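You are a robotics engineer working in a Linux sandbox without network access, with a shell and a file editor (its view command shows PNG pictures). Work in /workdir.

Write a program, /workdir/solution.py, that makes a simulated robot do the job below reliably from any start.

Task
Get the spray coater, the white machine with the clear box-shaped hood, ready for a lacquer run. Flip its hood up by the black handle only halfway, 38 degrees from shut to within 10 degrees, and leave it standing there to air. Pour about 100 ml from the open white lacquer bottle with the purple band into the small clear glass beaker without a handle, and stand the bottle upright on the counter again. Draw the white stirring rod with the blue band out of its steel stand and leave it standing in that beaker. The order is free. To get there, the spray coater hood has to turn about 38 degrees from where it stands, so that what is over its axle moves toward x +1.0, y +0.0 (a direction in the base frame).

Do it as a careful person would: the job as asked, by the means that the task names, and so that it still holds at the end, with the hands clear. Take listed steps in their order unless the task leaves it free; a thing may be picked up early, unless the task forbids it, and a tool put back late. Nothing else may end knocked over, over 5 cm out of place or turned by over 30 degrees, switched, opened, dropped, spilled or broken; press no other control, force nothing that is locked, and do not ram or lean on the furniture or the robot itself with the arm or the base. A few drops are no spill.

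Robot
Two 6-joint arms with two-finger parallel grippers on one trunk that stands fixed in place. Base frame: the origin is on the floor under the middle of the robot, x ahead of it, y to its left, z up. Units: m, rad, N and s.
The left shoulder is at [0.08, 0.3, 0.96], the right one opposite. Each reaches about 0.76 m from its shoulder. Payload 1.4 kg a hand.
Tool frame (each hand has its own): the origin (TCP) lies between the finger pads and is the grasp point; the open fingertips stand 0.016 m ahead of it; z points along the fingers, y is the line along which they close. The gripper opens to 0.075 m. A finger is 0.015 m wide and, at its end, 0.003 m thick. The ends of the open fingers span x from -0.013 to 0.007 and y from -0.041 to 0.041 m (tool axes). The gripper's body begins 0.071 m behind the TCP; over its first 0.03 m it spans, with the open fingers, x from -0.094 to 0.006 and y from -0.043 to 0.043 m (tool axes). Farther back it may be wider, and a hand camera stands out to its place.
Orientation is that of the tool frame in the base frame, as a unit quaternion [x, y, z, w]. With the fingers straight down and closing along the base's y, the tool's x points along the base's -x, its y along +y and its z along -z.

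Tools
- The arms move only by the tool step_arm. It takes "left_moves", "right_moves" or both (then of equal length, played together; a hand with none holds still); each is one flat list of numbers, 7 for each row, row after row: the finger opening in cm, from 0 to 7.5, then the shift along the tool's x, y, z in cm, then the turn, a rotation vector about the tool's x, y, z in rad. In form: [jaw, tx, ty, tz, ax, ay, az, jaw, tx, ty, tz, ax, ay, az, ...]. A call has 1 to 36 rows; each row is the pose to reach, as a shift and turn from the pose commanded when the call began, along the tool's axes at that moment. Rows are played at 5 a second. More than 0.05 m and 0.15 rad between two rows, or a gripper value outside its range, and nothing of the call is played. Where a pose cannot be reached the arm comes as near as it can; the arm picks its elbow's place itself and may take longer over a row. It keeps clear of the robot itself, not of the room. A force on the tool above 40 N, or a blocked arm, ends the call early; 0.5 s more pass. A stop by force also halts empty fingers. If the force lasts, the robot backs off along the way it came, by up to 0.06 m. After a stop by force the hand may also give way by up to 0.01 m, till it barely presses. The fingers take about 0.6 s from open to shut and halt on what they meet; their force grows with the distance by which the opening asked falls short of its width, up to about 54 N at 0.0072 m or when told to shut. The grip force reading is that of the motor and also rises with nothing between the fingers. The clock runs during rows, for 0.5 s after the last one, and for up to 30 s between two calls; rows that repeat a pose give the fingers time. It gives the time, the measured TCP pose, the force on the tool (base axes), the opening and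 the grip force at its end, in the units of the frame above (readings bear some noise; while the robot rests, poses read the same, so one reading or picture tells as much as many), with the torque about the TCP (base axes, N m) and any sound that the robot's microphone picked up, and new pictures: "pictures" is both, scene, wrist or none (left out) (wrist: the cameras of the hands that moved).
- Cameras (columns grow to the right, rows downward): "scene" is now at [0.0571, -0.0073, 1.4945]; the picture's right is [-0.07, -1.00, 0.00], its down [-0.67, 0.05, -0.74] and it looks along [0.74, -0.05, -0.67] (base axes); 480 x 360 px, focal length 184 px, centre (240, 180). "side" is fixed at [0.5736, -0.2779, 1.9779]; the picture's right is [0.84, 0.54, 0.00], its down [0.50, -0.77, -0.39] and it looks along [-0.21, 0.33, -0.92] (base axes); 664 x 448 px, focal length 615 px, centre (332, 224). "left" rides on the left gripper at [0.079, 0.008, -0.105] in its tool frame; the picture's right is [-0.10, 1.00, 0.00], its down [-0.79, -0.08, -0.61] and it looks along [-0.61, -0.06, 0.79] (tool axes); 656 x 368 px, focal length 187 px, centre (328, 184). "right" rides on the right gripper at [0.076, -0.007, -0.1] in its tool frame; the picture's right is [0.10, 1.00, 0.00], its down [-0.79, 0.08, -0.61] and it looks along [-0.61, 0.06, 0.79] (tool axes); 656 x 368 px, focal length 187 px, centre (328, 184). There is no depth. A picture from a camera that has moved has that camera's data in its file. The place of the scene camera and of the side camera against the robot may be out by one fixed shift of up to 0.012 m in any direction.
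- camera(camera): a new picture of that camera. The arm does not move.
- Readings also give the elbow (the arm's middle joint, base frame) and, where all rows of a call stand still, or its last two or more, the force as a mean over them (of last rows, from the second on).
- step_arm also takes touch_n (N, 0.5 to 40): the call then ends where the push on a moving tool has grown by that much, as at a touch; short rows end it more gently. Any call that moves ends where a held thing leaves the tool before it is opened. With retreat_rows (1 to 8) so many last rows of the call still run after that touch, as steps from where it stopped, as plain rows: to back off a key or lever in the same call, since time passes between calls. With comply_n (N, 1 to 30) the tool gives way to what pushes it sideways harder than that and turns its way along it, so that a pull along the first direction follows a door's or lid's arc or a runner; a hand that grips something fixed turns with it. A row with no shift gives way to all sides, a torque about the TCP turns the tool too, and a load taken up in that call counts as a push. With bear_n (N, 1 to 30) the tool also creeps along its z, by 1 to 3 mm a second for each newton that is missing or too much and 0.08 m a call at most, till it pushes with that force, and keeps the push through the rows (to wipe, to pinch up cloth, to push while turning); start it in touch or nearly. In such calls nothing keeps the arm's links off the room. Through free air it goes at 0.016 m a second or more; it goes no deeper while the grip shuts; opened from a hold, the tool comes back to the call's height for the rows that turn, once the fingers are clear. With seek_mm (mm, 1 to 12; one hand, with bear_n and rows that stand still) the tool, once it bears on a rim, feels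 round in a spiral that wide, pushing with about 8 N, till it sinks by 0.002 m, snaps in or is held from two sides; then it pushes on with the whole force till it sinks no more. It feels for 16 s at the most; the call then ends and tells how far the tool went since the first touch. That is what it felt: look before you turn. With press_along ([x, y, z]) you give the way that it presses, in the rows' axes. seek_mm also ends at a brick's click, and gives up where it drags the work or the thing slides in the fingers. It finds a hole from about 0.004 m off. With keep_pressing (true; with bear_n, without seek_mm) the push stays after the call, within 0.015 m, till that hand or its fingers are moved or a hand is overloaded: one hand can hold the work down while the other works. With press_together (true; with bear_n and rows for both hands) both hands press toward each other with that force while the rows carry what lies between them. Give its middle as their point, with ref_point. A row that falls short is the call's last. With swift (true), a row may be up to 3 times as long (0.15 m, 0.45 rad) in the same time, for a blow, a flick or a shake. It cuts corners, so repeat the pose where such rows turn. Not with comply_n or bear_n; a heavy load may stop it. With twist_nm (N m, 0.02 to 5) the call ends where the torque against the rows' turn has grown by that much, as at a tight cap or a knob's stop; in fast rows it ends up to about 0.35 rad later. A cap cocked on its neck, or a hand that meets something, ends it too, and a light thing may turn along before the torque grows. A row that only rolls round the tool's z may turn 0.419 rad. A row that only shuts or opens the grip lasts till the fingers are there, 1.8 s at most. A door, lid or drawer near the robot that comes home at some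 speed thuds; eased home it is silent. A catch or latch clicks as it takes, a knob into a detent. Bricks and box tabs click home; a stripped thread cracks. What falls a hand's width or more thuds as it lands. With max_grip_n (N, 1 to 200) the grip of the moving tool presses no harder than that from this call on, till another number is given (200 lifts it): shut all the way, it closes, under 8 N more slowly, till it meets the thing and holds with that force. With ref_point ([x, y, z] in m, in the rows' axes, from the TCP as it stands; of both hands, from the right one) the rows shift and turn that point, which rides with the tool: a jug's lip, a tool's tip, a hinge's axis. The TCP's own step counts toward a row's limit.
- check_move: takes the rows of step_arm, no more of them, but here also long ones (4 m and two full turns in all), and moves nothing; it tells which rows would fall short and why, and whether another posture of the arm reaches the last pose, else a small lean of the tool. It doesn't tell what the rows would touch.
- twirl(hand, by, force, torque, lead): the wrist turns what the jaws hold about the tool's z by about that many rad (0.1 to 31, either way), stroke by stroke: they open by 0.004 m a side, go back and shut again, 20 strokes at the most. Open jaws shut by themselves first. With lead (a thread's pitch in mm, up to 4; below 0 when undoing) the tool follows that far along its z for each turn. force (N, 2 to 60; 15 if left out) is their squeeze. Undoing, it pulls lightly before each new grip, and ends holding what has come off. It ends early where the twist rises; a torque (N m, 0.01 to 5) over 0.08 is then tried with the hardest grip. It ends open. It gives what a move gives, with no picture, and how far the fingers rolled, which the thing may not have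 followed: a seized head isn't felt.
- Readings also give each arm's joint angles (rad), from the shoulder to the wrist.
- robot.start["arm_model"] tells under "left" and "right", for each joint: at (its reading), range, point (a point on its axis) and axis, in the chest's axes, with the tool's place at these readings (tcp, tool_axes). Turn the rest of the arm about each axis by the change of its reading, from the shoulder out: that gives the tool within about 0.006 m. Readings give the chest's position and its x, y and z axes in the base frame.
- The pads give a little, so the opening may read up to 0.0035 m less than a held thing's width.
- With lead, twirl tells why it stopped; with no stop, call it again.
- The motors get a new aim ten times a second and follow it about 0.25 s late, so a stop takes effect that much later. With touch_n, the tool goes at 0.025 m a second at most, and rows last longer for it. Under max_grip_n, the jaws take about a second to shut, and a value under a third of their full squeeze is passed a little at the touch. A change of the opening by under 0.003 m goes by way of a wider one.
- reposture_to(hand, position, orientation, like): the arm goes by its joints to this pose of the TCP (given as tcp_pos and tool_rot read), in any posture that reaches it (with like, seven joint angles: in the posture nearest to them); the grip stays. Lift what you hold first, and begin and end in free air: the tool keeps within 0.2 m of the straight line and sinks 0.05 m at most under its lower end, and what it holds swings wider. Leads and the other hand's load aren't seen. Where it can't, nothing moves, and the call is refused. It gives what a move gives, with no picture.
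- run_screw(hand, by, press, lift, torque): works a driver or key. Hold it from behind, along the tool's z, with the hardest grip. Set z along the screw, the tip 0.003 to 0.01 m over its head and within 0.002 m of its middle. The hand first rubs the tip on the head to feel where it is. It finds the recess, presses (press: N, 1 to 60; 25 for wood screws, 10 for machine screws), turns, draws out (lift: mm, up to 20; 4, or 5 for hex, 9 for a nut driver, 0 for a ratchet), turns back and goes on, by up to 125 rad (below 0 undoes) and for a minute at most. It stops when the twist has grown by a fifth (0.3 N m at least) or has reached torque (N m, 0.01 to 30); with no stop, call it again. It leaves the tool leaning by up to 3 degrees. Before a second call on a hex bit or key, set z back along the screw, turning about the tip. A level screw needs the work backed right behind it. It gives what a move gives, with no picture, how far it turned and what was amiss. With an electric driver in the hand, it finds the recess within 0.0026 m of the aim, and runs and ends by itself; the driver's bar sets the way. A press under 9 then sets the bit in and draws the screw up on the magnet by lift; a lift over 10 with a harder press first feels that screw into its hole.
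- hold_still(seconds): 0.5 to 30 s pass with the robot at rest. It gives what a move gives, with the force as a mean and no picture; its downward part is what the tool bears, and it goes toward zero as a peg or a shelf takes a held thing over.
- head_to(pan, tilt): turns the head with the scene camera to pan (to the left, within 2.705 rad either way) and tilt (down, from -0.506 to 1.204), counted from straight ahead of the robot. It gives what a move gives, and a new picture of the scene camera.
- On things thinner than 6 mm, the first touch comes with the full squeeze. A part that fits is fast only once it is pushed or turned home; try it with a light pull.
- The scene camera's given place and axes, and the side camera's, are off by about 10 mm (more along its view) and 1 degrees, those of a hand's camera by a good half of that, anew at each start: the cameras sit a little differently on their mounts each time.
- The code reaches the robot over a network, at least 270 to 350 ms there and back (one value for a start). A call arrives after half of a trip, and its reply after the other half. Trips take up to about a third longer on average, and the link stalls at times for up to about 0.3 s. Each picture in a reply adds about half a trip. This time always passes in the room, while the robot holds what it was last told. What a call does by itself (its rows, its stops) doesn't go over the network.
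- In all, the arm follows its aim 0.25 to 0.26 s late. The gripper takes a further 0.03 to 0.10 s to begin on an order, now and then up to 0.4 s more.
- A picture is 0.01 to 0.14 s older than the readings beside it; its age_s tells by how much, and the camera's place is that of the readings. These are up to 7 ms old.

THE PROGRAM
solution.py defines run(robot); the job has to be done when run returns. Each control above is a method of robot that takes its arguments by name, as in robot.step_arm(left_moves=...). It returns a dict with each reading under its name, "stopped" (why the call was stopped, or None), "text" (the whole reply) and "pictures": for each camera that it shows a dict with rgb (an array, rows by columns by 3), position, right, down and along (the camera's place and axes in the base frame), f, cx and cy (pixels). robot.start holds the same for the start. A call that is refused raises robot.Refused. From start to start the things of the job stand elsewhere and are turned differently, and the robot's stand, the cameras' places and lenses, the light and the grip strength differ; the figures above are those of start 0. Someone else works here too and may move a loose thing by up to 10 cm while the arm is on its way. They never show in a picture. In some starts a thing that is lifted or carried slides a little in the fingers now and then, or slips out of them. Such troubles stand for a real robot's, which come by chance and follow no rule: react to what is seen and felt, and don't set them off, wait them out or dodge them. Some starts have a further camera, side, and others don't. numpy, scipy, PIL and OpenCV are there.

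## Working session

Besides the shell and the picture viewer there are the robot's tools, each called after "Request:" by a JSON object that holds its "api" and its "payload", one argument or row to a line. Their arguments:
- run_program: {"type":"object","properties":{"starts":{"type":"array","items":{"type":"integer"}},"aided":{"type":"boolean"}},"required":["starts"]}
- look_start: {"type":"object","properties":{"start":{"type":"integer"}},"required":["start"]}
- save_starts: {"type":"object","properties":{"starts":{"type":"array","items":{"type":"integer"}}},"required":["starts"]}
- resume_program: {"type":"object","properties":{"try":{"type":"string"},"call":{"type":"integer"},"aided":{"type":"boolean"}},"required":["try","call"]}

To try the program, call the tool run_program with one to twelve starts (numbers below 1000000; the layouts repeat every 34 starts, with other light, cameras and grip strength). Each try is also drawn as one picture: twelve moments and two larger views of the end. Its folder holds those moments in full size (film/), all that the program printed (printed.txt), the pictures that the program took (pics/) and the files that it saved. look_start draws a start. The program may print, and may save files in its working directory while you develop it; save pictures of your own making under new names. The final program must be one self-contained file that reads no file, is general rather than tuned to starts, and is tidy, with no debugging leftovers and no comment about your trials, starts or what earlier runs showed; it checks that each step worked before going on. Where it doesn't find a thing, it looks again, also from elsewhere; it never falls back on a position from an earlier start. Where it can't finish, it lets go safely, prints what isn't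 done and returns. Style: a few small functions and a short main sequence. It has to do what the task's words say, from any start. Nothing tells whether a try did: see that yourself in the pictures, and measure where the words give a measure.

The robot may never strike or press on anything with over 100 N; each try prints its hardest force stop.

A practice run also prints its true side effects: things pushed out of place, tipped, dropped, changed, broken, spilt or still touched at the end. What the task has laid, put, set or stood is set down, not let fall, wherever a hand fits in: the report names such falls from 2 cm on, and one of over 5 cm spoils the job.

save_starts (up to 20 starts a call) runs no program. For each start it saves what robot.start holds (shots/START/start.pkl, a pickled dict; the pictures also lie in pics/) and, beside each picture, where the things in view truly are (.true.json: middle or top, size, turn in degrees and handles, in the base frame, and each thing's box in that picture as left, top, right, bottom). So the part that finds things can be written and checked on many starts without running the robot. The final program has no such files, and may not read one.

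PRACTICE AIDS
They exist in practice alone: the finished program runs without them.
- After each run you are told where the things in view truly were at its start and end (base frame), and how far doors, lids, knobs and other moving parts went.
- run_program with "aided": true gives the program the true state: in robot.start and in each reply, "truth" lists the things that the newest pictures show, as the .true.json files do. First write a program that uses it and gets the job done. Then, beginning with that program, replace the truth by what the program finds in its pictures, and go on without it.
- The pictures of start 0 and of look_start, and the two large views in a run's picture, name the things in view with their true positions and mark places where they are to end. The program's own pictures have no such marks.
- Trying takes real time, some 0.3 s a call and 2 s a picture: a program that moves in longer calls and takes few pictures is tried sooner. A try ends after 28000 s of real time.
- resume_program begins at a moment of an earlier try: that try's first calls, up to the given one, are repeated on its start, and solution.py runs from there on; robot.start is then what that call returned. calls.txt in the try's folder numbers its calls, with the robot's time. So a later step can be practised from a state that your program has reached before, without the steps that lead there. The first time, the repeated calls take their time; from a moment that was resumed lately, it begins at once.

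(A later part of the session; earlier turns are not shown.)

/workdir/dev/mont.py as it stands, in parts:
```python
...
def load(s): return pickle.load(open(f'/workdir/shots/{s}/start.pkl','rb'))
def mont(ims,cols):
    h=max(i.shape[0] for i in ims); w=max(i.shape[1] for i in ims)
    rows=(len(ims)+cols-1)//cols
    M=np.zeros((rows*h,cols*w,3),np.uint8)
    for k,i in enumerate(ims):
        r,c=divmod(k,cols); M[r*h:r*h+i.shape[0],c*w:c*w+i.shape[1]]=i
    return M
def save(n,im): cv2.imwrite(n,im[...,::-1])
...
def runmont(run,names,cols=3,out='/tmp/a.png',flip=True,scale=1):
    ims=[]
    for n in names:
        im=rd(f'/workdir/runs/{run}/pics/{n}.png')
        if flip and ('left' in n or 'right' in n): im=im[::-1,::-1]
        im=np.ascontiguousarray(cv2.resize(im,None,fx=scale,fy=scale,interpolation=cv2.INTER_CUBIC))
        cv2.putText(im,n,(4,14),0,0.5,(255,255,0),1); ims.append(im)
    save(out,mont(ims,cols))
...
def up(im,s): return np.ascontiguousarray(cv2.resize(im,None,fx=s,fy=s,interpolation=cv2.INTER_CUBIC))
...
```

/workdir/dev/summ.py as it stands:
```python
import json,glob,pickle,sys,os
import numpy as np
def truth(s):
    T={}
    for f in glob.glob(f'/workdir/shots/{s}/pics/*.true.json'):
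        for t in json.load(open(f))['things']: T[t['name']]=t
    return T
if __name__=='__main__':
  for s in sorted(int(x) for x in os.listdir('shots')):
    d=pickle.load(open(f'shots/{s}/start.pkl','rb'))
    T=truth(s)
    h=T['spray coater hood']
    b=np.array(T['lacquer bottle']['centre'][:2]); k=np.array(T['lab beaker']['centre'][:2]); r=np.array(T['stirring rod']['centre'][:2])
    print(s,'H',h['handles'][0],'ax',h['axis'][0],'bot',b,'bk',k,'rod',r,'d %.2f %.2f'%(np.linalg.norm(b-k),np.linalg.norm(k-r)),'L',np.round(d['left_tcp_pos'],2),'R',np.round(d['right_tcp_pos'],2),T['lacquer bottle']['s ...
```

```bash
cd /workdir/dev; python -c "
from mont import *
d=load(0)
save('/tmp/a.png',mont([up(d['pictures']['scene']['rgb'],2),up(d['pictures']['side']['rgb'],1.5)],2))
"; cd ..; python dev/summ.py | cut -c1-220; ls runs/005_start0/pics | head -100 | tr '\n' ' '
```

```text
0 H [0.586, 0.07, 1.098] ax 0.0 bot [ 0.433 -0.146] bk [0.476 0.059] rod [0.445 0.174] d 0.21 0.12 L [0.3  0.3  0.89] R [ 0.31 -0.3   0.88] [0.072, 0.188] [0.071, 0.095] (360, 480) 184
1 H [0.586, 0.07, 1.098] ax 0.0 bot [ 0.473 -0.14 ] bk [ 0.444 -0.017] rod [0.445 0.181] d 0.13 0.20 L [0.31 0.3  0.88] R [ 0.31 -0.3   0.88] [0.072, 0.188] [0.071, 0.095] (360, 480) 182
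2 H [0.586, -0.03, 1.098] ax 0.0 bot [ 0.5   -0.213] bk [0.436 0.045] rod [0.445 0.173] d 0.27 0.13 L [0.31 0.3  0.89] R [ 0.31 -0.3   0.88] [0.072, 0.188] [0.071, 0.095] (360, 480) 228
3 H [0.586, 0.07, 1.098] ax 0.0 bot [ 0.442 -0.193] bk [ 0.542 -0.039] rod [0.445 0.182] d 0.18 0.24 L [0.31 0.3  0.89] R [ 0.31 -0.3   0.88] [0.072, 0.188] [0.071, 0.095] (360, 480) 188
4 H [0.586, 0.07, 1.098] ax 0.0 bot [ 0.541 -0.137] bk [0.556 0.02 ] rod [0.445 0.151] d 0.16 0.17 L [0.31 0.3  0.89] R [ 0.31 -0.3   0.88] [0.072, 0.188] [0.071, 0.095] (360, 480) 211
5 H [0.586, 0.07, 1.098] ax 0.0 bot [ 0.453 -0.185] bk [0.554 0.127] rod [0.474 0.212] d 0.33 0.12 L [0.31 0.3  0.89] R [ 0.31 -0.3   0.88] [0.072, 0.188] [0.071, 0.095] (360, 480) 188
6 H [0.636, 0.07, 1.098] ax 0.0 bot [ 0.53  -0.164] bk [ 0.578 -0.05 ] rod [0.495 0.175] d 0.12 0.24 L [0.4  0.3  0.89] R [ 0.4  -0.3   0.89] [0.072, 0.188] [0.071, 0.095] (360, 480) 229
7 H [0.586, 0.02, 1.098] ax 0.0 bot [ 0.555 -0.213] bk [0.556 0.167] rod [0.445 0.228] d 0.38 0.13 L [0.31 0.3  0.89] R [ 0.31 -0.3   0.88] [0.072, 0.188] [0.071, 0.095] (360, 480) 203
8 H [0.586, 0.12, 1.098] ax 0.0 bot [ 0.467 -0.025] bk [0.552 0.202] rod [0.445 0.309] d 0.24 0.15 L [0.3  0.25 0.89] R [ 0.31 -0.3   0.88] [0.072, 0.188] [0.071, 0.095] (360, 480) 241
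9 H [0.586, 0.07, 1.098] ax 0.0 bot [ 0.469 -0.056] bk [0.539 0.078] rod [0.445 0.24 ] d 0.15 0.19 L [0.31 0.3  0.89] R [ 0.31 -0.3   0.88] [0.072, 0.188] [0.071, 0.095] (360, 480) 216
10 H [0.586, 0.02, 1.098] ax 0.0 bot [ 0.521 -0.223] bk [ 0.563 -0.032] rod [0.475 0.162] d 0.20 0.21 L [0.31 0.3  0.88] R [ 0.31 -0.3   0.88] [0.072, 0.188] [0.071, 0.095] (360, 480) 204
11 H [0.586, 0.07, 1.098] ax 0.0 bot [ 0.509 -0.116] bk [ 0.532 -0.006] rod [0.445 0.16 ] d 0.11 0.19 L [0.31 0.3  0.88] R [ 0.31 -0.3   0.88] [0.072, 0.188] [0.071, 0.095] (360, 480) 195
12 H [0.586, 0.07, 1.098] ax 0.0 bot [ 0.526 -0.145] bk [ 0.507 -0.016] rod [0.445 0.167] d 0.13 0.19 L [0.31 0.3  0.89] R [ 0.31 -0.3   0.88] [0.072, 0.188] [0.071, 0.095] (360, 480) 189
13 H [0.586, 0.12, 1.098] ax 0.0 bot [0.556 0.005] bk [0.458 0.148] rod [0.445 0.313] d 0.17 0.17 L [0.3  0.25 0.88] R [ 0.31 -0.3   0.88] [0.072, 0.188] [0.071, 0.095] (360, 480) 249
14 H [0.586, 0.02, 1.098] ax 0.0 bot [ 0.478 -0.16 ] bk [0.561 0.133] rod [0.445 0.205] d 0.30 0.14 L [0.31 0.3  0.88] R [ 0.31 -0.3   0.88] [0.072, 0.188] [0.071, 0.095] (360, 480) 195
15 H [0.586, 0.07, 1.098] ax 0.0 bot [ 0.466 -0.02 ] bk [0.48  0.184] rod [0.445 0.281] d 0.20 0.10 L [0.3  0.25 0.89] R [ 0.31 -0.3   0.88] [0.072, 0.188] [0.071, 0.095] (360, 480) 188
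16 H [0.586, 0.12, 1.098] ax 0.0 bot [ 0.483 -0.107] bk [0.556 0.287] rod [0.445 0.33 ] d 0.40 0.12 L [0.3  0.25 0.88] R [ 0.31 -0.3   0.88] [0.072, 0.188] [0.071, 0.095] (360, 480) 181
17 H [0.636, 0.12, 1.098] ax 0.0 bot [ 0.49  -0.115] bk [0.512 0.027] rod [0.495 0.299] d 0.14 0.27 L [0.31 0.3  0.89] R [ 0.4  -0.3   0.89] [0.072, 0.188] [0.071, 0.095] (360, 480) 234
18 H [0.586, 0.07, 1.098] ax 0.0 bot [ 0.588 -0.191] bk [ 0.514 -0.091] rod [0.445 0.161] d 0.12 0.26 L [0.31 0.3  0.88] R [ 0.31 -0.3   0.88] [0.072, 0.188] [0.071, 0.095] (360, 480) 217
19 H [0.586, 0.07, 1.098] ax 0.0 bot [ 0.494 -0.149] bk [ 0.44  -0.002] rod [0.445 0.269] d 0.16 0.27 L [0.3  0.25 0.89] R [ 0.3  -0.3   0.88] [0.072, 0.188] [0.071, 0.095] (360, 480) 221
20 H [0.586, 0.07, 1.098] ax 0.0 bot [ 0.591 -0.146] bk [0.416 0.083] rod [0.445 0.283] d 0.29 0.20 L [0.3  0.25 0.88] R [ 0.31 -0.3   0.88] [0.072, 0.188] [0.071, 0.095] (360, 480) 206
21 H [0.586, -0.03, 1.098] ax 0.0 bot [ 0.526 -0.275] bk [ 0.502 -0.022] rod [0.445 0.17 ] d 0.25 0.20 L [0.31 0.3  0.88] R [ 0.31 -0.3   0.88] [0.072, 0.188] [0.071, 0.095] (360, 480) 233
22 H [0.586, 0.07, 1.098] ax 0.0 bot [ 0.447 -0.055] bk [0.46  0.116] rod [0.445 0.259] d 0.17 0.14 L [0.31 0.3  0.88] R [ 0.31 -0.3   0.88] [0.072, 0.188] [0.071, 0.095] (360, 480) 243
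23 H [0.586, 0.07, 1.098] ax 0.0 bot [ 0.528 -0.104] bk [0.504 0.052] rod [0.445 0.17 ] d 0.16 0.13 L [0.31 0.3  0.88] R [ 0.3  -0.3   0.88] [0.072, 0.188] [0.071, 0.095] (360, 480) 192
24 H [0.586, 0.07, 1.098] ax 0.0 bot [ 0.55  -0.129] bk [0.479 0.015] rod [0.448 0.268] d 0.16 0.25 L [0.3  0.25 0.89] R [ 0.31 -0.3   0.88] [0.072, 0.188] [0.071, 0.095] (360, 480) 194
25 H [0.586, 0.12, 1.098] ax 0.0 bot [ 0.576 -0.114] bk [0.482 0.105] rod [0.472 0.262] d 0.24 0.16 L [0.31 0.3  0.89] R [ 0.31 -0.3   0.88] [0.072, 0.188] [0.071, 0.095] (360, 480) 180
26 H [0.636, -0.08, 1.098] ax 0.0 bot [ 0.523 -0.169] bk [0.58  0.035] rod [0.495 0.114] d 0.21 0.12 L [0.4  0.3  0.89] R [ 0.4  -0.3   0.89] [0.072, 0.188] [0.071, 0.095] (360, 480) 194
27 H [0.636, 0.12, 1.098] ax 0.0 bot [ 0.602 -0.128] bk [0.56  0.039] rod [0.495 0.329] d 0.17 0.30 L [0.31 0.3  0.89] R [ 0.4  -0.3   0.89] [0.072, 0.188] [0.071, 0.095] (360, 480) 179
28 H [0.586, 0.07, 1.098] ax 0.0 bot [ 0.529 -0.111] bk [0.522 0.065] rod [0.445 0.151] d 0.18 0.12 L [0.31 0.3  0.88] R [ 0.31 -0.3   0.88] [0.072, 0.188] [0.071, 0.095] (360, 480) 210
29 H [0.586, 0.02, 1.098] ax 0.0 bot [ 0.575 -0.177] bk [0.533 0.071] rod [0.476 0.162] d 0.25 0.11 L [0.31 0.3  0.89] R [ 0.31 -0.3   0.88] [0.072, 0.188] [0.071, 0.095] (360, 480) 240
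30 H [0.586, -0.03, 1.098] ax 0.0 bot [ 0.554 -0.168] bk [ 0.561 -0.026] rod [0.474 0.112] d 0.14 0.16 L [0.31 0.3  0.89] R [ 0.31 -0.3   0.88] [0.072, 0.188] [0.071, 0.095] (360, 480) 233
31 H [0.586, -0.03, 1.098] ax 0.0 bot [ 0.537 -0.228] bk [ 0.468 -0.016] rod [0.445 0.185] d 0.22 0.20 L [0.31 0.3  0.89] R [ 0.31 -0.3   0.88] [0.072, 0.188] [0.071, 0.095] (360, 480) 220
32 H [0.586, 0.07, 1.098] ax 0.0 bot [ 0.538 -0.18 ] bk [0.538 0.141] rod [0.445 0.173] d 0.32 0.10 L [0.31 0.3  0.89] R [ 0.31 -0.3   0.88] [0.072, 0.188] [0.071, 0.095] (360, 480) 215
33 H [0.636, 0.12, 1.098] ax 0.0 bot [ 0.554 -0.094] bk [0.544 0.026] rod [0.495 0.325] d 0.12 0.30 L [0.3  0.3  0.89] R [ 0.4  -0.3   0.89] [0.072, 0.188] [0.071, 0.095] (360, 480) 201
34 H [0.586, 0.07, 1.098] ax 0.0 bot [ 0.433 -0.146] bk [0.476 0.059] rod [0.445 0.174] d 0.21 0.12 L [0.3  0.3  0.89] R [ 0.31 -0.3   0.88] [0.072, 0.188] [0.071, 0.095] (360, 480) 184
35 H [0.586, 0.07, 1.098] ax 0.0 bot [ 0.473 -0.14 ] bk [ 0.444 -0.017] rod [0.445 0.181] d 0.13 0.20 L [0.31 0.3  0.88] R [ 0.31 -0.3   0.88] [0.072, 0.188] [0.071, 0.095] (360, 480) 244
36 H [0.586, -0.03, 1.098] ax 0.0 bot [ 0.5   -0.213] bk [0.436 0.045] rod [0.445 0.173] d 0.27 0.13 L [0.31 0.3  0.89] R [ 0.31 -0.3   0.88] [0.072, 0.188] [0.071, 0.095] (360, 480) 222
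37 H [0.586, 0.07, 1.098] ax 0.0 bot [ 0.442 -0.193] bk [ 0.542 -0.039] rod [0.445 0.182] d 0.18 0.24 L [0.31 0.3  0.89] R [ 0.31 -0.3   0.88] [0.072, 0.188] [0.071, 0.095] (360, 480) 179
1038 H [0.586, 0.07, 1.098] ax 0.0 bot [ 0.588 -0.191] bk [ 0.514 -0.091] rod [0.445 0.161] d 0.12 0.26 L [0.31 0.3  0.88] R [ 0.31 -0.3   0.88] [0.072, 0.188] [0.071, 0.095] (360, 480) 243
50039 H [0.586, 0.12, 1.098] ax 0.0 bot [ 0.576 -0.114] bk [0.482 0.105] rod [0.472 0.262] d 0.24 0.16 L [0.31 0.3  0.89] R [ 0.31 -0.3   0.88] [0.072, 0.188] [0.071, 0.095] (360, 480) 189
000_left.json 000_left.png 000_right.json 000_right.png 000_scene.json 000_scene.png 000_side.json 000_side.png 001_left.json 001_left.png 002_right.json 002_right.png 004_scene.json 004_scene.png 005_left.json 005_left.png 006_right.json 006_right.png 006_scene.json 006_scene.png 007_left.json 007_left.png 008_side.json 008_side.png 009_right.json 009_right.png 009_scene.json 009_scene.png 010_left.json 010_left.png 011_side.json 011_side.png 015_left.json 015_left.png 016_right.json 016_right.png 018_right.json 018_right.png 019_right.json 019_right.png 021_right.json 021_right.png 022_right.json 022_right.png 023_right.json 023_right.png 025_right.json 025_right.png 026_right.json 026_right.png 027_right.json 027_right.png 027_scene.json 027_scene.png 028_right.json 028_right.png 028_scene.json 028_scene.png 029_right.json 029_right.png 029_scene.json 029_scene.png 030_right.json 030_right.png 030_scene.json 030_scene.png 031_right.json 031_right.png 032_left.json 032_left.png 033_right.json 033_right.png 035_left.json 035_left.png 036_right.json 036_right.png 037_left.json 037_left.png 038_side.json 038_side.png 039_scene.json 039_scene.png 040_right.json 040_right.png 041_left.json 041_left.png 042_right.json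 042_right.png 044_left.json 044_left.png 045_right.json 045_right.png 046_left.json 046_left.png 047_right.json 047_right.png 049_left.json 049_left.png 050_right.json 050_right.png 
```

View /tmp/a.png

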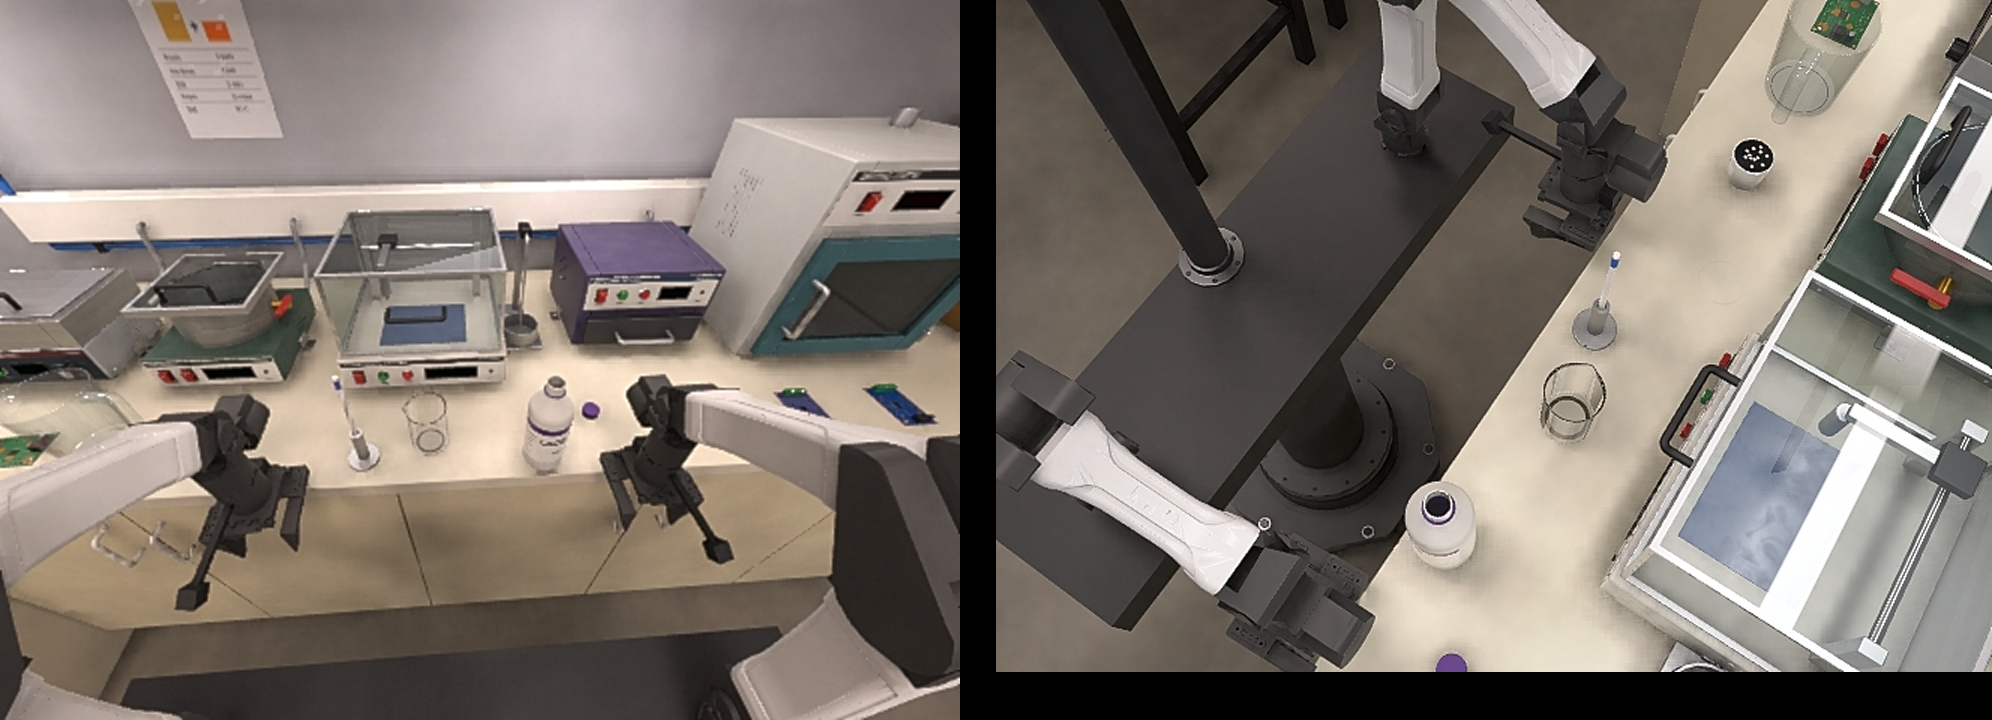

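```bash
cd /workdir/dev; python -c "
from mont import *
runmont('005_start0',['001_left','002_right','005_left','015_left','016_right','019_right','023_right','036_right','046_left'],3)
"; cat ../runs/005_start0/printed.txt | cut -c1-200 | head -50
```

```text
park         l t=3.4 p=[0.2487 0.4005 1.0793] err=[-1.3  0.5 -0.7] rerr=[0.  0.2 0.3] f=[ 1.3 -3.5 -4. ] op=0.075 gf=0.0 
park         r t=6.8 p=[ 0.2493 -0.3988  1.0788] err=[-0.7  1.2 -1.2] rerr=[ 0.1  0.6 -0.2] f=[ 0.5  2.1 -1.7] op=0.075 gf=0.1 
shape        l t=11.4 p=[0.3104 0.1921 1.2275] err=[-19.6  72.1 -52.5] rerr=[ 0.9  0.7 17.8] f=[-0.3 -0.2 -1.1] op=0.075 gf=0.0 
shape0       r t=15.2 p=[ 0.4478 -0.0812  1.2455] err=[-2.2 -1.2 -4.5] rerr=[-0.   0.7 -0. ] f=[-3.1 -1.6 -3.4] op=0.075 gf=0.0 
shape90      r t=20.7 p=[ 0.4512 -0.0783  1.2472] err=[ 1.2  1.7 -2.8] rerr=[-0.7  0.5 -0.3] f=[3.  2.6 2.8] op=0.075 gf=0.0 
back         r t=26.5 p=[ 0.3017 -0.2496  1.1532] err=[1.7 0.4 3.2] rerr=[ 0.5 -0.5 -0. ] f=[ 1.8 -1.   4.2] op=0.075 gf=0.1 
watch        l t=28.6 p=[0.2805 0.2676 1.1003] err=[-49.5  67.6 -49.7] rerr=[ 1.   1.5 17.9] f=[ 0.1 -1.6  3.8] op=0.075 gf=0.0 
watch        l t=30.4 p=[0.3035 0.2425 0.9799] err=[-41.5  77.5 -50.1] rerr=[ 1.   1.3 17.7] f=[1.3 1.  1.8] op=0.075 gf=0.0 
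bot far      r t=32.7 p=[ 0.3039 -0.1693  1.0233] err=[-1.075  -0.7257  3.3   ] rerr=[-0.  -0.1  0.2] f=[ 1.1 -1.2  2.7] op=0.075 gf=0.0 
bottle 0.7311598 [ 0.444  -0.1441  0.8985] in tool [-33.0116   1.3877 144.0993] Q [-2.1184 -1.7656  0.1596]
appr         r t=35.3 p=[ 0.3556 -0.1594  0.9964] err=[0.1927 0.3683 2.9   ] rerr=[ 0.3 -0.2 -0. ] f=[-1.3  1.4  4.2] op=0.075 gf=0.2 
bottle 0.6354018 [ 0.4493 -0.1437  0.9036] in tool [-17.2168   0.2032  93.7721] Q [-2.1157 -1.4217 -0.4771]
appr         r t=37.7 p=[ 0.3909 -0.1549  0.9795] err=[-4.0629 -1.231  -6.17  ] rerr=[-0.2  0.8 -0.3] f=[-3.3 -0.8  0.3] op=0.075 gf=0.1 
bottle 0.50064796 [ 0.4358 -0.1467  0.8987] in tool [-16.4796   0.5452  42.745 ] Q [-2.1612 -1.6058 -0.5815]
appr         r t=39.2 p=[ 0.3967 -0.1535  0.9858] err=[-3.7606 -1.0351 -4.05  ] rerr=[-0.2  0.6 -0.3] f=[-4.2 -0.6 -0.5] op=0.075 gf=0.0 
in           r t=41.3 p=[ 0.4378 -0.146   0.9834] err=[-3.7202 -0.6324 -4.33  ] rerr=[-0.4  0.5 -0.3] f=[-3.4 -1.2 -0.4] op=0.075 gf=0.1 
close        r t=43.1 p=[ 0.438  -0.1461  0.9834] err=[-3.5202 -0.7324 -4.33  ] rerr=[-0.2  0.6 -0.2] f=[-2.4 -2.  -0.1] op=0.0694 gf=54.1 
lift         r t=45.1 p=[ 0.43   -0.1496  1.0156] err=[-11.5202  -4.2324 -42.13  ] rerr=[-3.4  7.1  0.4] f=[ 2.7  1.  -7.1] op=0.0694 gf=53.7 
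lift2        r t=46.5 p=[ 0.4402 -0.1449  1.0334] err=[ -9.3202  -3.0324 -42.13  ] rerr=[-3.8  7.7  0.2] f=[ 1.4  1.2 -4.6] op=0.0694 gf=54.5 
t0           r t=49.3 p=[ 0.4932 -0.0552  1.0382] err=[ -8.3566  -6.4121 -39.224 ] rerr=[-4.7  5.8  1. ] f=[-3.5 -3.1 -8.2] op=0.0694 gf=54.4 
t30          r t=51.7 p=[ 0.4958 -0.0575  1.0446] err=[ -4.7929  -2.205  -30.2895] rerr=[-2.7  4.6  1.2] f=[-4.4 -5.  -6.3] op=0.0694 gf=53.6 
t45          r t=53.6 p=[ 0.4946 -0.0543  1.032 ] err=[ -2.4293  -0.4858 -23.0745] rerr=[-2.   3.6  1.2] f=[-3.2 -5.2 -4.1] op=0.0694 gf=54.2 
t60          r t=55.4 p=[ 0.4937 -0.0498  1.02  ] err=[ -0.9657  -0.561  -21.3257] rerr=[-1.7  3.4  1.4] f=[-1.8 -2.4 -2.1] op=0.0694 gf=54.4 
t66          r t=58.8 p=[ 0.4929 -0.0511  1.0238] err=[ -0.3021  -0.0476 -18.8298] rerr=[-1.3  2.9  1.1] f=[-1.3 -1.4 -2.6] op=0.0694 gf=53.8 
{'name': 'lacquer bottle', 'centre': [0.485, -0.043, 1.031], 'size': [0.072, 0.072, 0.188], 'yaw': -49.0, 'tilt': 66, 'foot_top_z': [0.95, 1.112]}
t68          r t=62.3 p=[ 0.4932 -0.0509  1.0247] err=[  0.6615   1.0545 -16.5305] rerr=[-1.1  2.5  1. ] f=[-1.1  1.1 -2.3] op=0.0694 gf=53.7 
{'name': 'lacquer bottle', 'centre': [0.485, -0.043, 1.032], 'size': [0.072, 0.072, 0.188], 'yaw': -47.0, 'tilt': 68, 'foot_top_z': [0.954, 1.11]}
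t70          r t=65.7 p=[ 0.4913 -0.0525  1.0225] err=[ -0.2748   0.8224 -17.5601] rerr=[-1.3  2.7  1. ] f=[ 0.4 -0.2 -2.8] op=0.0694 gf=53.9 
{'name': 'lacquer bottle', 'centre': [0.484, -0.045, 1.029], 'size': [0.072, 0.072, 0.188], 'yaw': -42.0, 'tilt': 70, 'foot_top_z': [0.954, 1.105]}
t72          r t=70.1 p=[ 0.4929 -0.0526  1.0266] err=[  0.3888   1.2326 -17.4466] rerr=[-1.3  2.4  1.1] f=[ 0.1  0.3 -2.6] op=0.0694 gf=54.6 
{'name': 'lacquer bottle', 'centre': [0.485, -0.044, 1.033], 'size': [0.072, 0.072, 0.188], 'yaw': -40.0, 'tilt': 72, 'foot_top_z': [0.96, 1.106]}
t74          r t=73.4 p=[ 0.492  -0.0546  1.0273] err=[  0.1524   0.2605 -19.6138] rerr=[-1.2  2.8  1.1] f=[-0.1 -0.3 -3.4] op=0.0694 gf=54.3 
{'name': 'lacquer bottle', 'centre': [0.484, -0.046, 1.034], 'size': [0.072, 0.072, 0.188], 'yaw': -37.0, 'tilt': 74, 'foot_top_z': [0.963, 1.104]}
t76          r t=76.8 p=[ 0.4922 -0.0542  1.0346] err=[  0.116    0.1807 -17.4811] rerr=[-1.5  2.7  1. ] f=[-0.4 -0.9 -3.2] op=0.0694 gf=54.5 
{'name': 'lacquer bottle', 'centre': [0.484, -0.046, 1.041], 'size': [0.072, 0.072, 0.188], 'yaw': -33.0, 'tilt': 76, 'foot_top_z': [0.973, 1.108]}
t78          r t=80.2 p=[ 0.4926 -0.0547  1.0355] err=[  0.4796  -0.0327 -17.4635] rerr=[-1.2  2.6  0.9] f=[ 0.3 -1.5 -2.6] op=0.0694 gf=53.9 
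{'name': 'lacquer bottle', 'centre': [0.484, -0.046, 1.041], 'size': [0.072, 0.072, 0.188], 'yaw': -30.0, 'tilt': 78, 'foot_top_z': [0.976, 1.106]}
t80          r t=83.5 p=[ 0.4921 -0.0554  1.0393] err=[  0.3433  -0.706  -16.6715] rerr=[-1.4  2.5  0.5] f=[-0.4 -0.7 -3. ] op=0.0694 gf=53.9 
{'name': 'lacquer bottle', 'centre': [0.484, -0.047, 1.045], 'size': [0.072, 0.072, 0.188], 'yaw': -26.0, 'tilt': 80, 'foot_top_z': [0.983, 1.106]}
t82          r t=87.9 p=[ 0.4925 -0.0552  1.0428] err=[  0.6069  -1.0661 -16.0113] rerr=[-1.1  2.1  0.3] f=[-1.3  0.  -2.3] op=0.0694 gf=54.0 
{'name': 'lacquer bottle', 'centre': [0.484, -0.047, 1.048], 'size': [0.072, 0.072, 0.188], 'yaw': -22.0, 'tilt': 82, 'foot_top_z': [0.989, 1.107]}
t84          r t=91.2 p=[ 0.4927 -0.055   1.0464] err=[  1.0705  -1.2397 -15.3847] rerr=[-1.2  2.   0.3] f=[ 0.  -0.5 -3.3] op=0.0694 gf=53.5 
{'name': 'lacquer bottle', 'centre': [0.484, -0.046, 1.051], 'size': [0.072, 0.072, 0.188], 'yaw': -16.0, 'tilt': 84, 'foot_top_z': [0.996, 1.107]}
t86          r t=94.6 p=[ 0.4921 -0.0549  1.0498] err=[  0.9341  -1.4536 -14.9889] rerr=[-1.1  1.9  0.2] f=[-1.1 -1.4 -2.7] op=0.0694 gf=53.5 
{'name': 'lacquer bottle', 'centre': [0.484, -0.046, 1.054], 'size': [0.072, 0.072, 0.188], 'yaw': -12.0, 'tilt': 86, 'foot_top_z': [1.002, 1.107]}
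t88          r t=97.9 p=[ 0.4921 -0.0542  1.0538] err=[  0.7978  -1.2344 -14.217 ] rerr=[-1.2  1.9  0.3] f=[ 0.5 -0.5 -2.1] op=0.0694 gf=53.4 
{'name': 'lacquer bottle', 'centre': [0.484, -0.046, 1.058], 'size': [0.072, 0.072, 0.188], 'yaw': -6.0, 'tilt': 88, 'foot_top_z': [1.009, 1.108]}
b60          r t=101.7 p=[ 0.4901 -0.0467  1.0114] err=[ -1.3386   1.7904 -21.0682] rerr=[-1.9  2.2  0.6] f=[ 3.3  5.2 -2.6] op=0.0694 gf=53.1 
b45          r t=103.1 p=[ 0.4914 -0.0549  1.0244] err=[ -2.175    2.9096 -21.4531] rerr=[-1.9  2.5  0.8] f=[ 2.6  2.3 -2.5] op=0.0694 gf=53.2 
b30          r t=104.6 p=[ 0.4929 -0.0625  1.0376] err=[ -1.5114   2.1168 -19.5186] rerr=[-2.   2.4  0.5] f=[ 4.2  4.1 -2.8] op=0.0694 gf=53.8 
```

View /tmp/a.png

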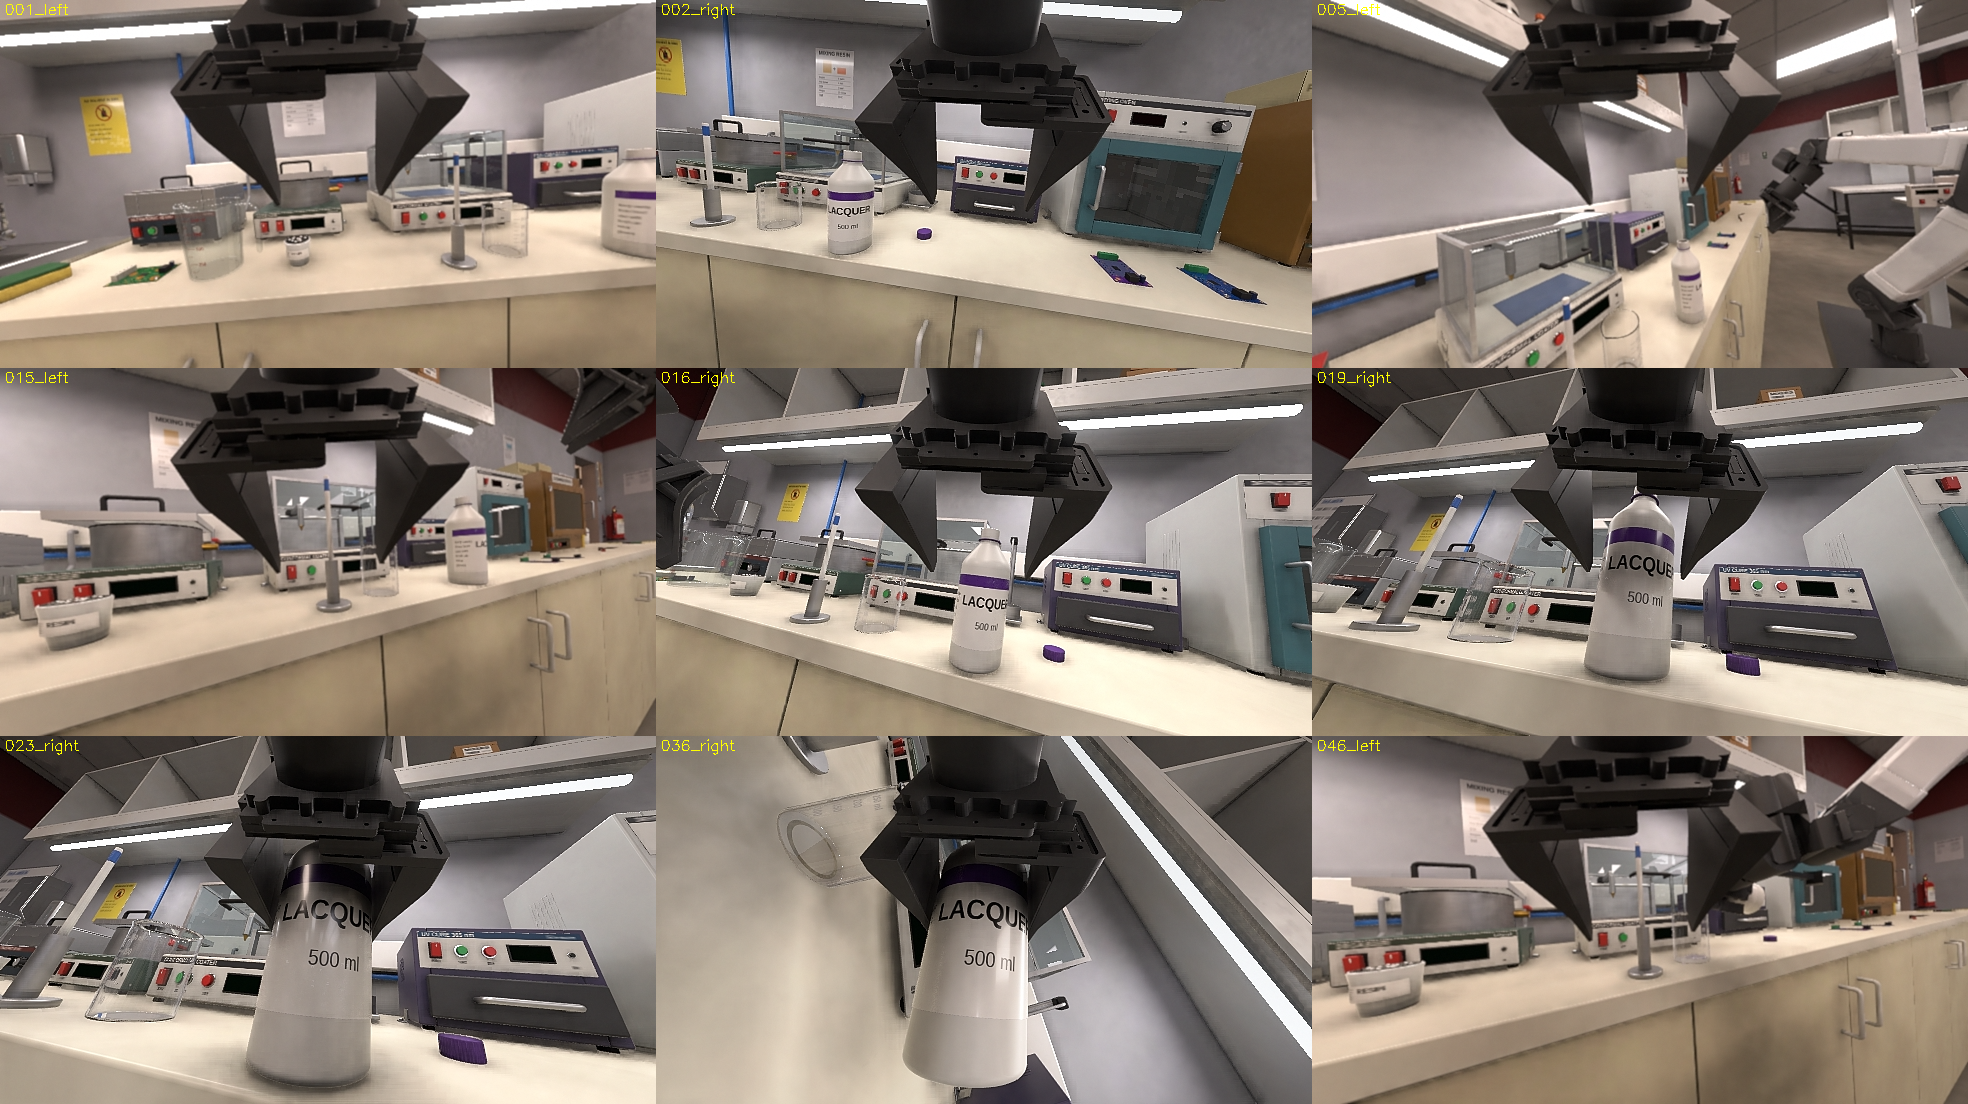

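```bash
cd /workdir/dev; python -c "
from mont import *
np.set_printoptions(precision=4,suppress=True,linewidth=170)
d=load(0)
print(d.keys())
for s in ('left','right'):
  for k,v in d['arm_model'][s].items(): print(s,k,np.array(v))
for s in (5,6,17,1038): 
  d=load(s); print(d['chest position'],d['chest axes'],d['head pan, tilt'],d['pictures']['scene']['position'],d['pictures']['left']['f'],d['pictures']['right']['f'])
runmont('005_start0',['006_scene','009_scene','007_left','010_left','008_side','011_side'],2,scale=1.5)
"
```

```text
dict_keys(['stopped', 'text', 't', 'left_tcp_pos', 'left_tool_rot', 'left_force', 'left_moment', 'left_opening', 'left_finger_force', 'left_joint angles', 'left_elbow', 'right_tcp_pos', 'right_tool_rot', 'right_force', 'right_moment', 'right_opening', 'right_finger_force', 'right_joint angles', 'right_elbow', 'chest position', 'chest axes', 'head pan, tilt', 'pictures', 'arm_model'])
left at [-0.0005  0.13    0.      2.0483  0.9751  1.5649 -0.0059]
left range [[-2.5831  3.0194]
 [-1.5359  2.0595]
 [ 0.      0.    ]
 [ 0.0349  3.0543]
 [-1.5359  1.5359]
 [ 0.0349  3.1067]
 [-2.0595  2.0595]]
left point [[ 0.06    0.3    -0.0409]
 [ 0.08    0.3     0.    ]
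 [ 0.08    0.3     0.    ]
 [ 0.1142  0.3     0.2618]
 [ 0.3496  0.3001  0.1711]
 [ 0.3883  0.3002  0.0967]
 [ 0.3483  0.3     0.0619]]
left axis [[ 0.      0.     -1.    ]
 [-0.0006  1.      0.    ]
 [ 0.      0.      0.    ]
 [-0.0006  1.      0.    ]
 [-0.0006  1.      0.    ]
 [ 0.9999  0.0006 -0.012 ]
 [ 0.012   0.0059  0.9999]]
left slides [False False False False False False False]
left tcp [ 0.3028  0.2994 -0.0686]
left tool_axes [[-0.9999  0.0054  0.0119]
 [ 0.0053  1.     -0.006 ]
 [-0.012  -0.0059 -0.9999]]
right at [ 0.0047  0.1393  0.      2.0651  0.9337  1.5729 -0.0051]
right range [[-2.5831  3.0194]
 [-1.5359  2.0595]
 [ 0.      0.    ]
 [ 0.0349  3.0543]
 [-1.5359  1.5359]
 [ 0.0349  3.1067]
 [-2.0595  2.0595]]
right point [[ 0.06   -0.3    -0.0409]
 [ 0.08   -0.2999  0.    ]
 [ 0.08   -0.2999  0.    ]
 [ 0.1166 -0.2997  0.2614]
 [ 0.3496 -0.2986  0.1648]
 [ 0.3894 -0.2985  0.0909]
 [ 0.35   -0.2987  0.0555]]
right axis [[ 0.      0.      1.    ]
 [-0.0047  1.      0.    ]
 [ 0.      0.      0.    ]
 [-0.0047  1.      0.    ]
 [-0.0047  1.      0.    ]
 [-1.     -0.0047 -0.0036]
 [ 0.0036 -0.002  -1.    ]]
right slides [False False False False False False False]
right tcp [ 0.3065 -0.2994 -0.0757]
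right tool_axes [[-0.9999 -0.0097 -0.0036]
 [-0.0096  1.     -0.0021]
 [ 0.0036 -0.002  -1.    ]]
[-0.0, -0.0002, 0.9599] [[1.0, 0.0, 0.0], [0.0, 1.0, 0.0], [0.0, 0.0, 1.0]] [0.127, 0.677] [0.06   0.0137 1.501 ] 187.4 187.4
[0.0, 0.0001, 0.96] [[1.0, 0.0, 0.0], [0.0, 1.0, 0.0], [0.0, 0.0, 1.0]] [-0.099, 0.686] [ 0.06   -0.0105  1.5003] 187.4 187.4
[0.0, 0.0, 0.9601] [[1.0, 0.0, 0.0], [0.0, 1.0, 0.0], [0.0, 0.0, 1.0]] [0.19, 0.628] [0.0614 0.0208 1.5064] 187.4 187.4
[-0.0001, 0.0001, 0.9601] [[1.0, 0.0, 0.0], [0.0, 1.0, 0.0], [0.0, 0.0, 1.0]] [0.124, 0.6] [0.0639 0.0137 1.5094] 187.4 187.4
```

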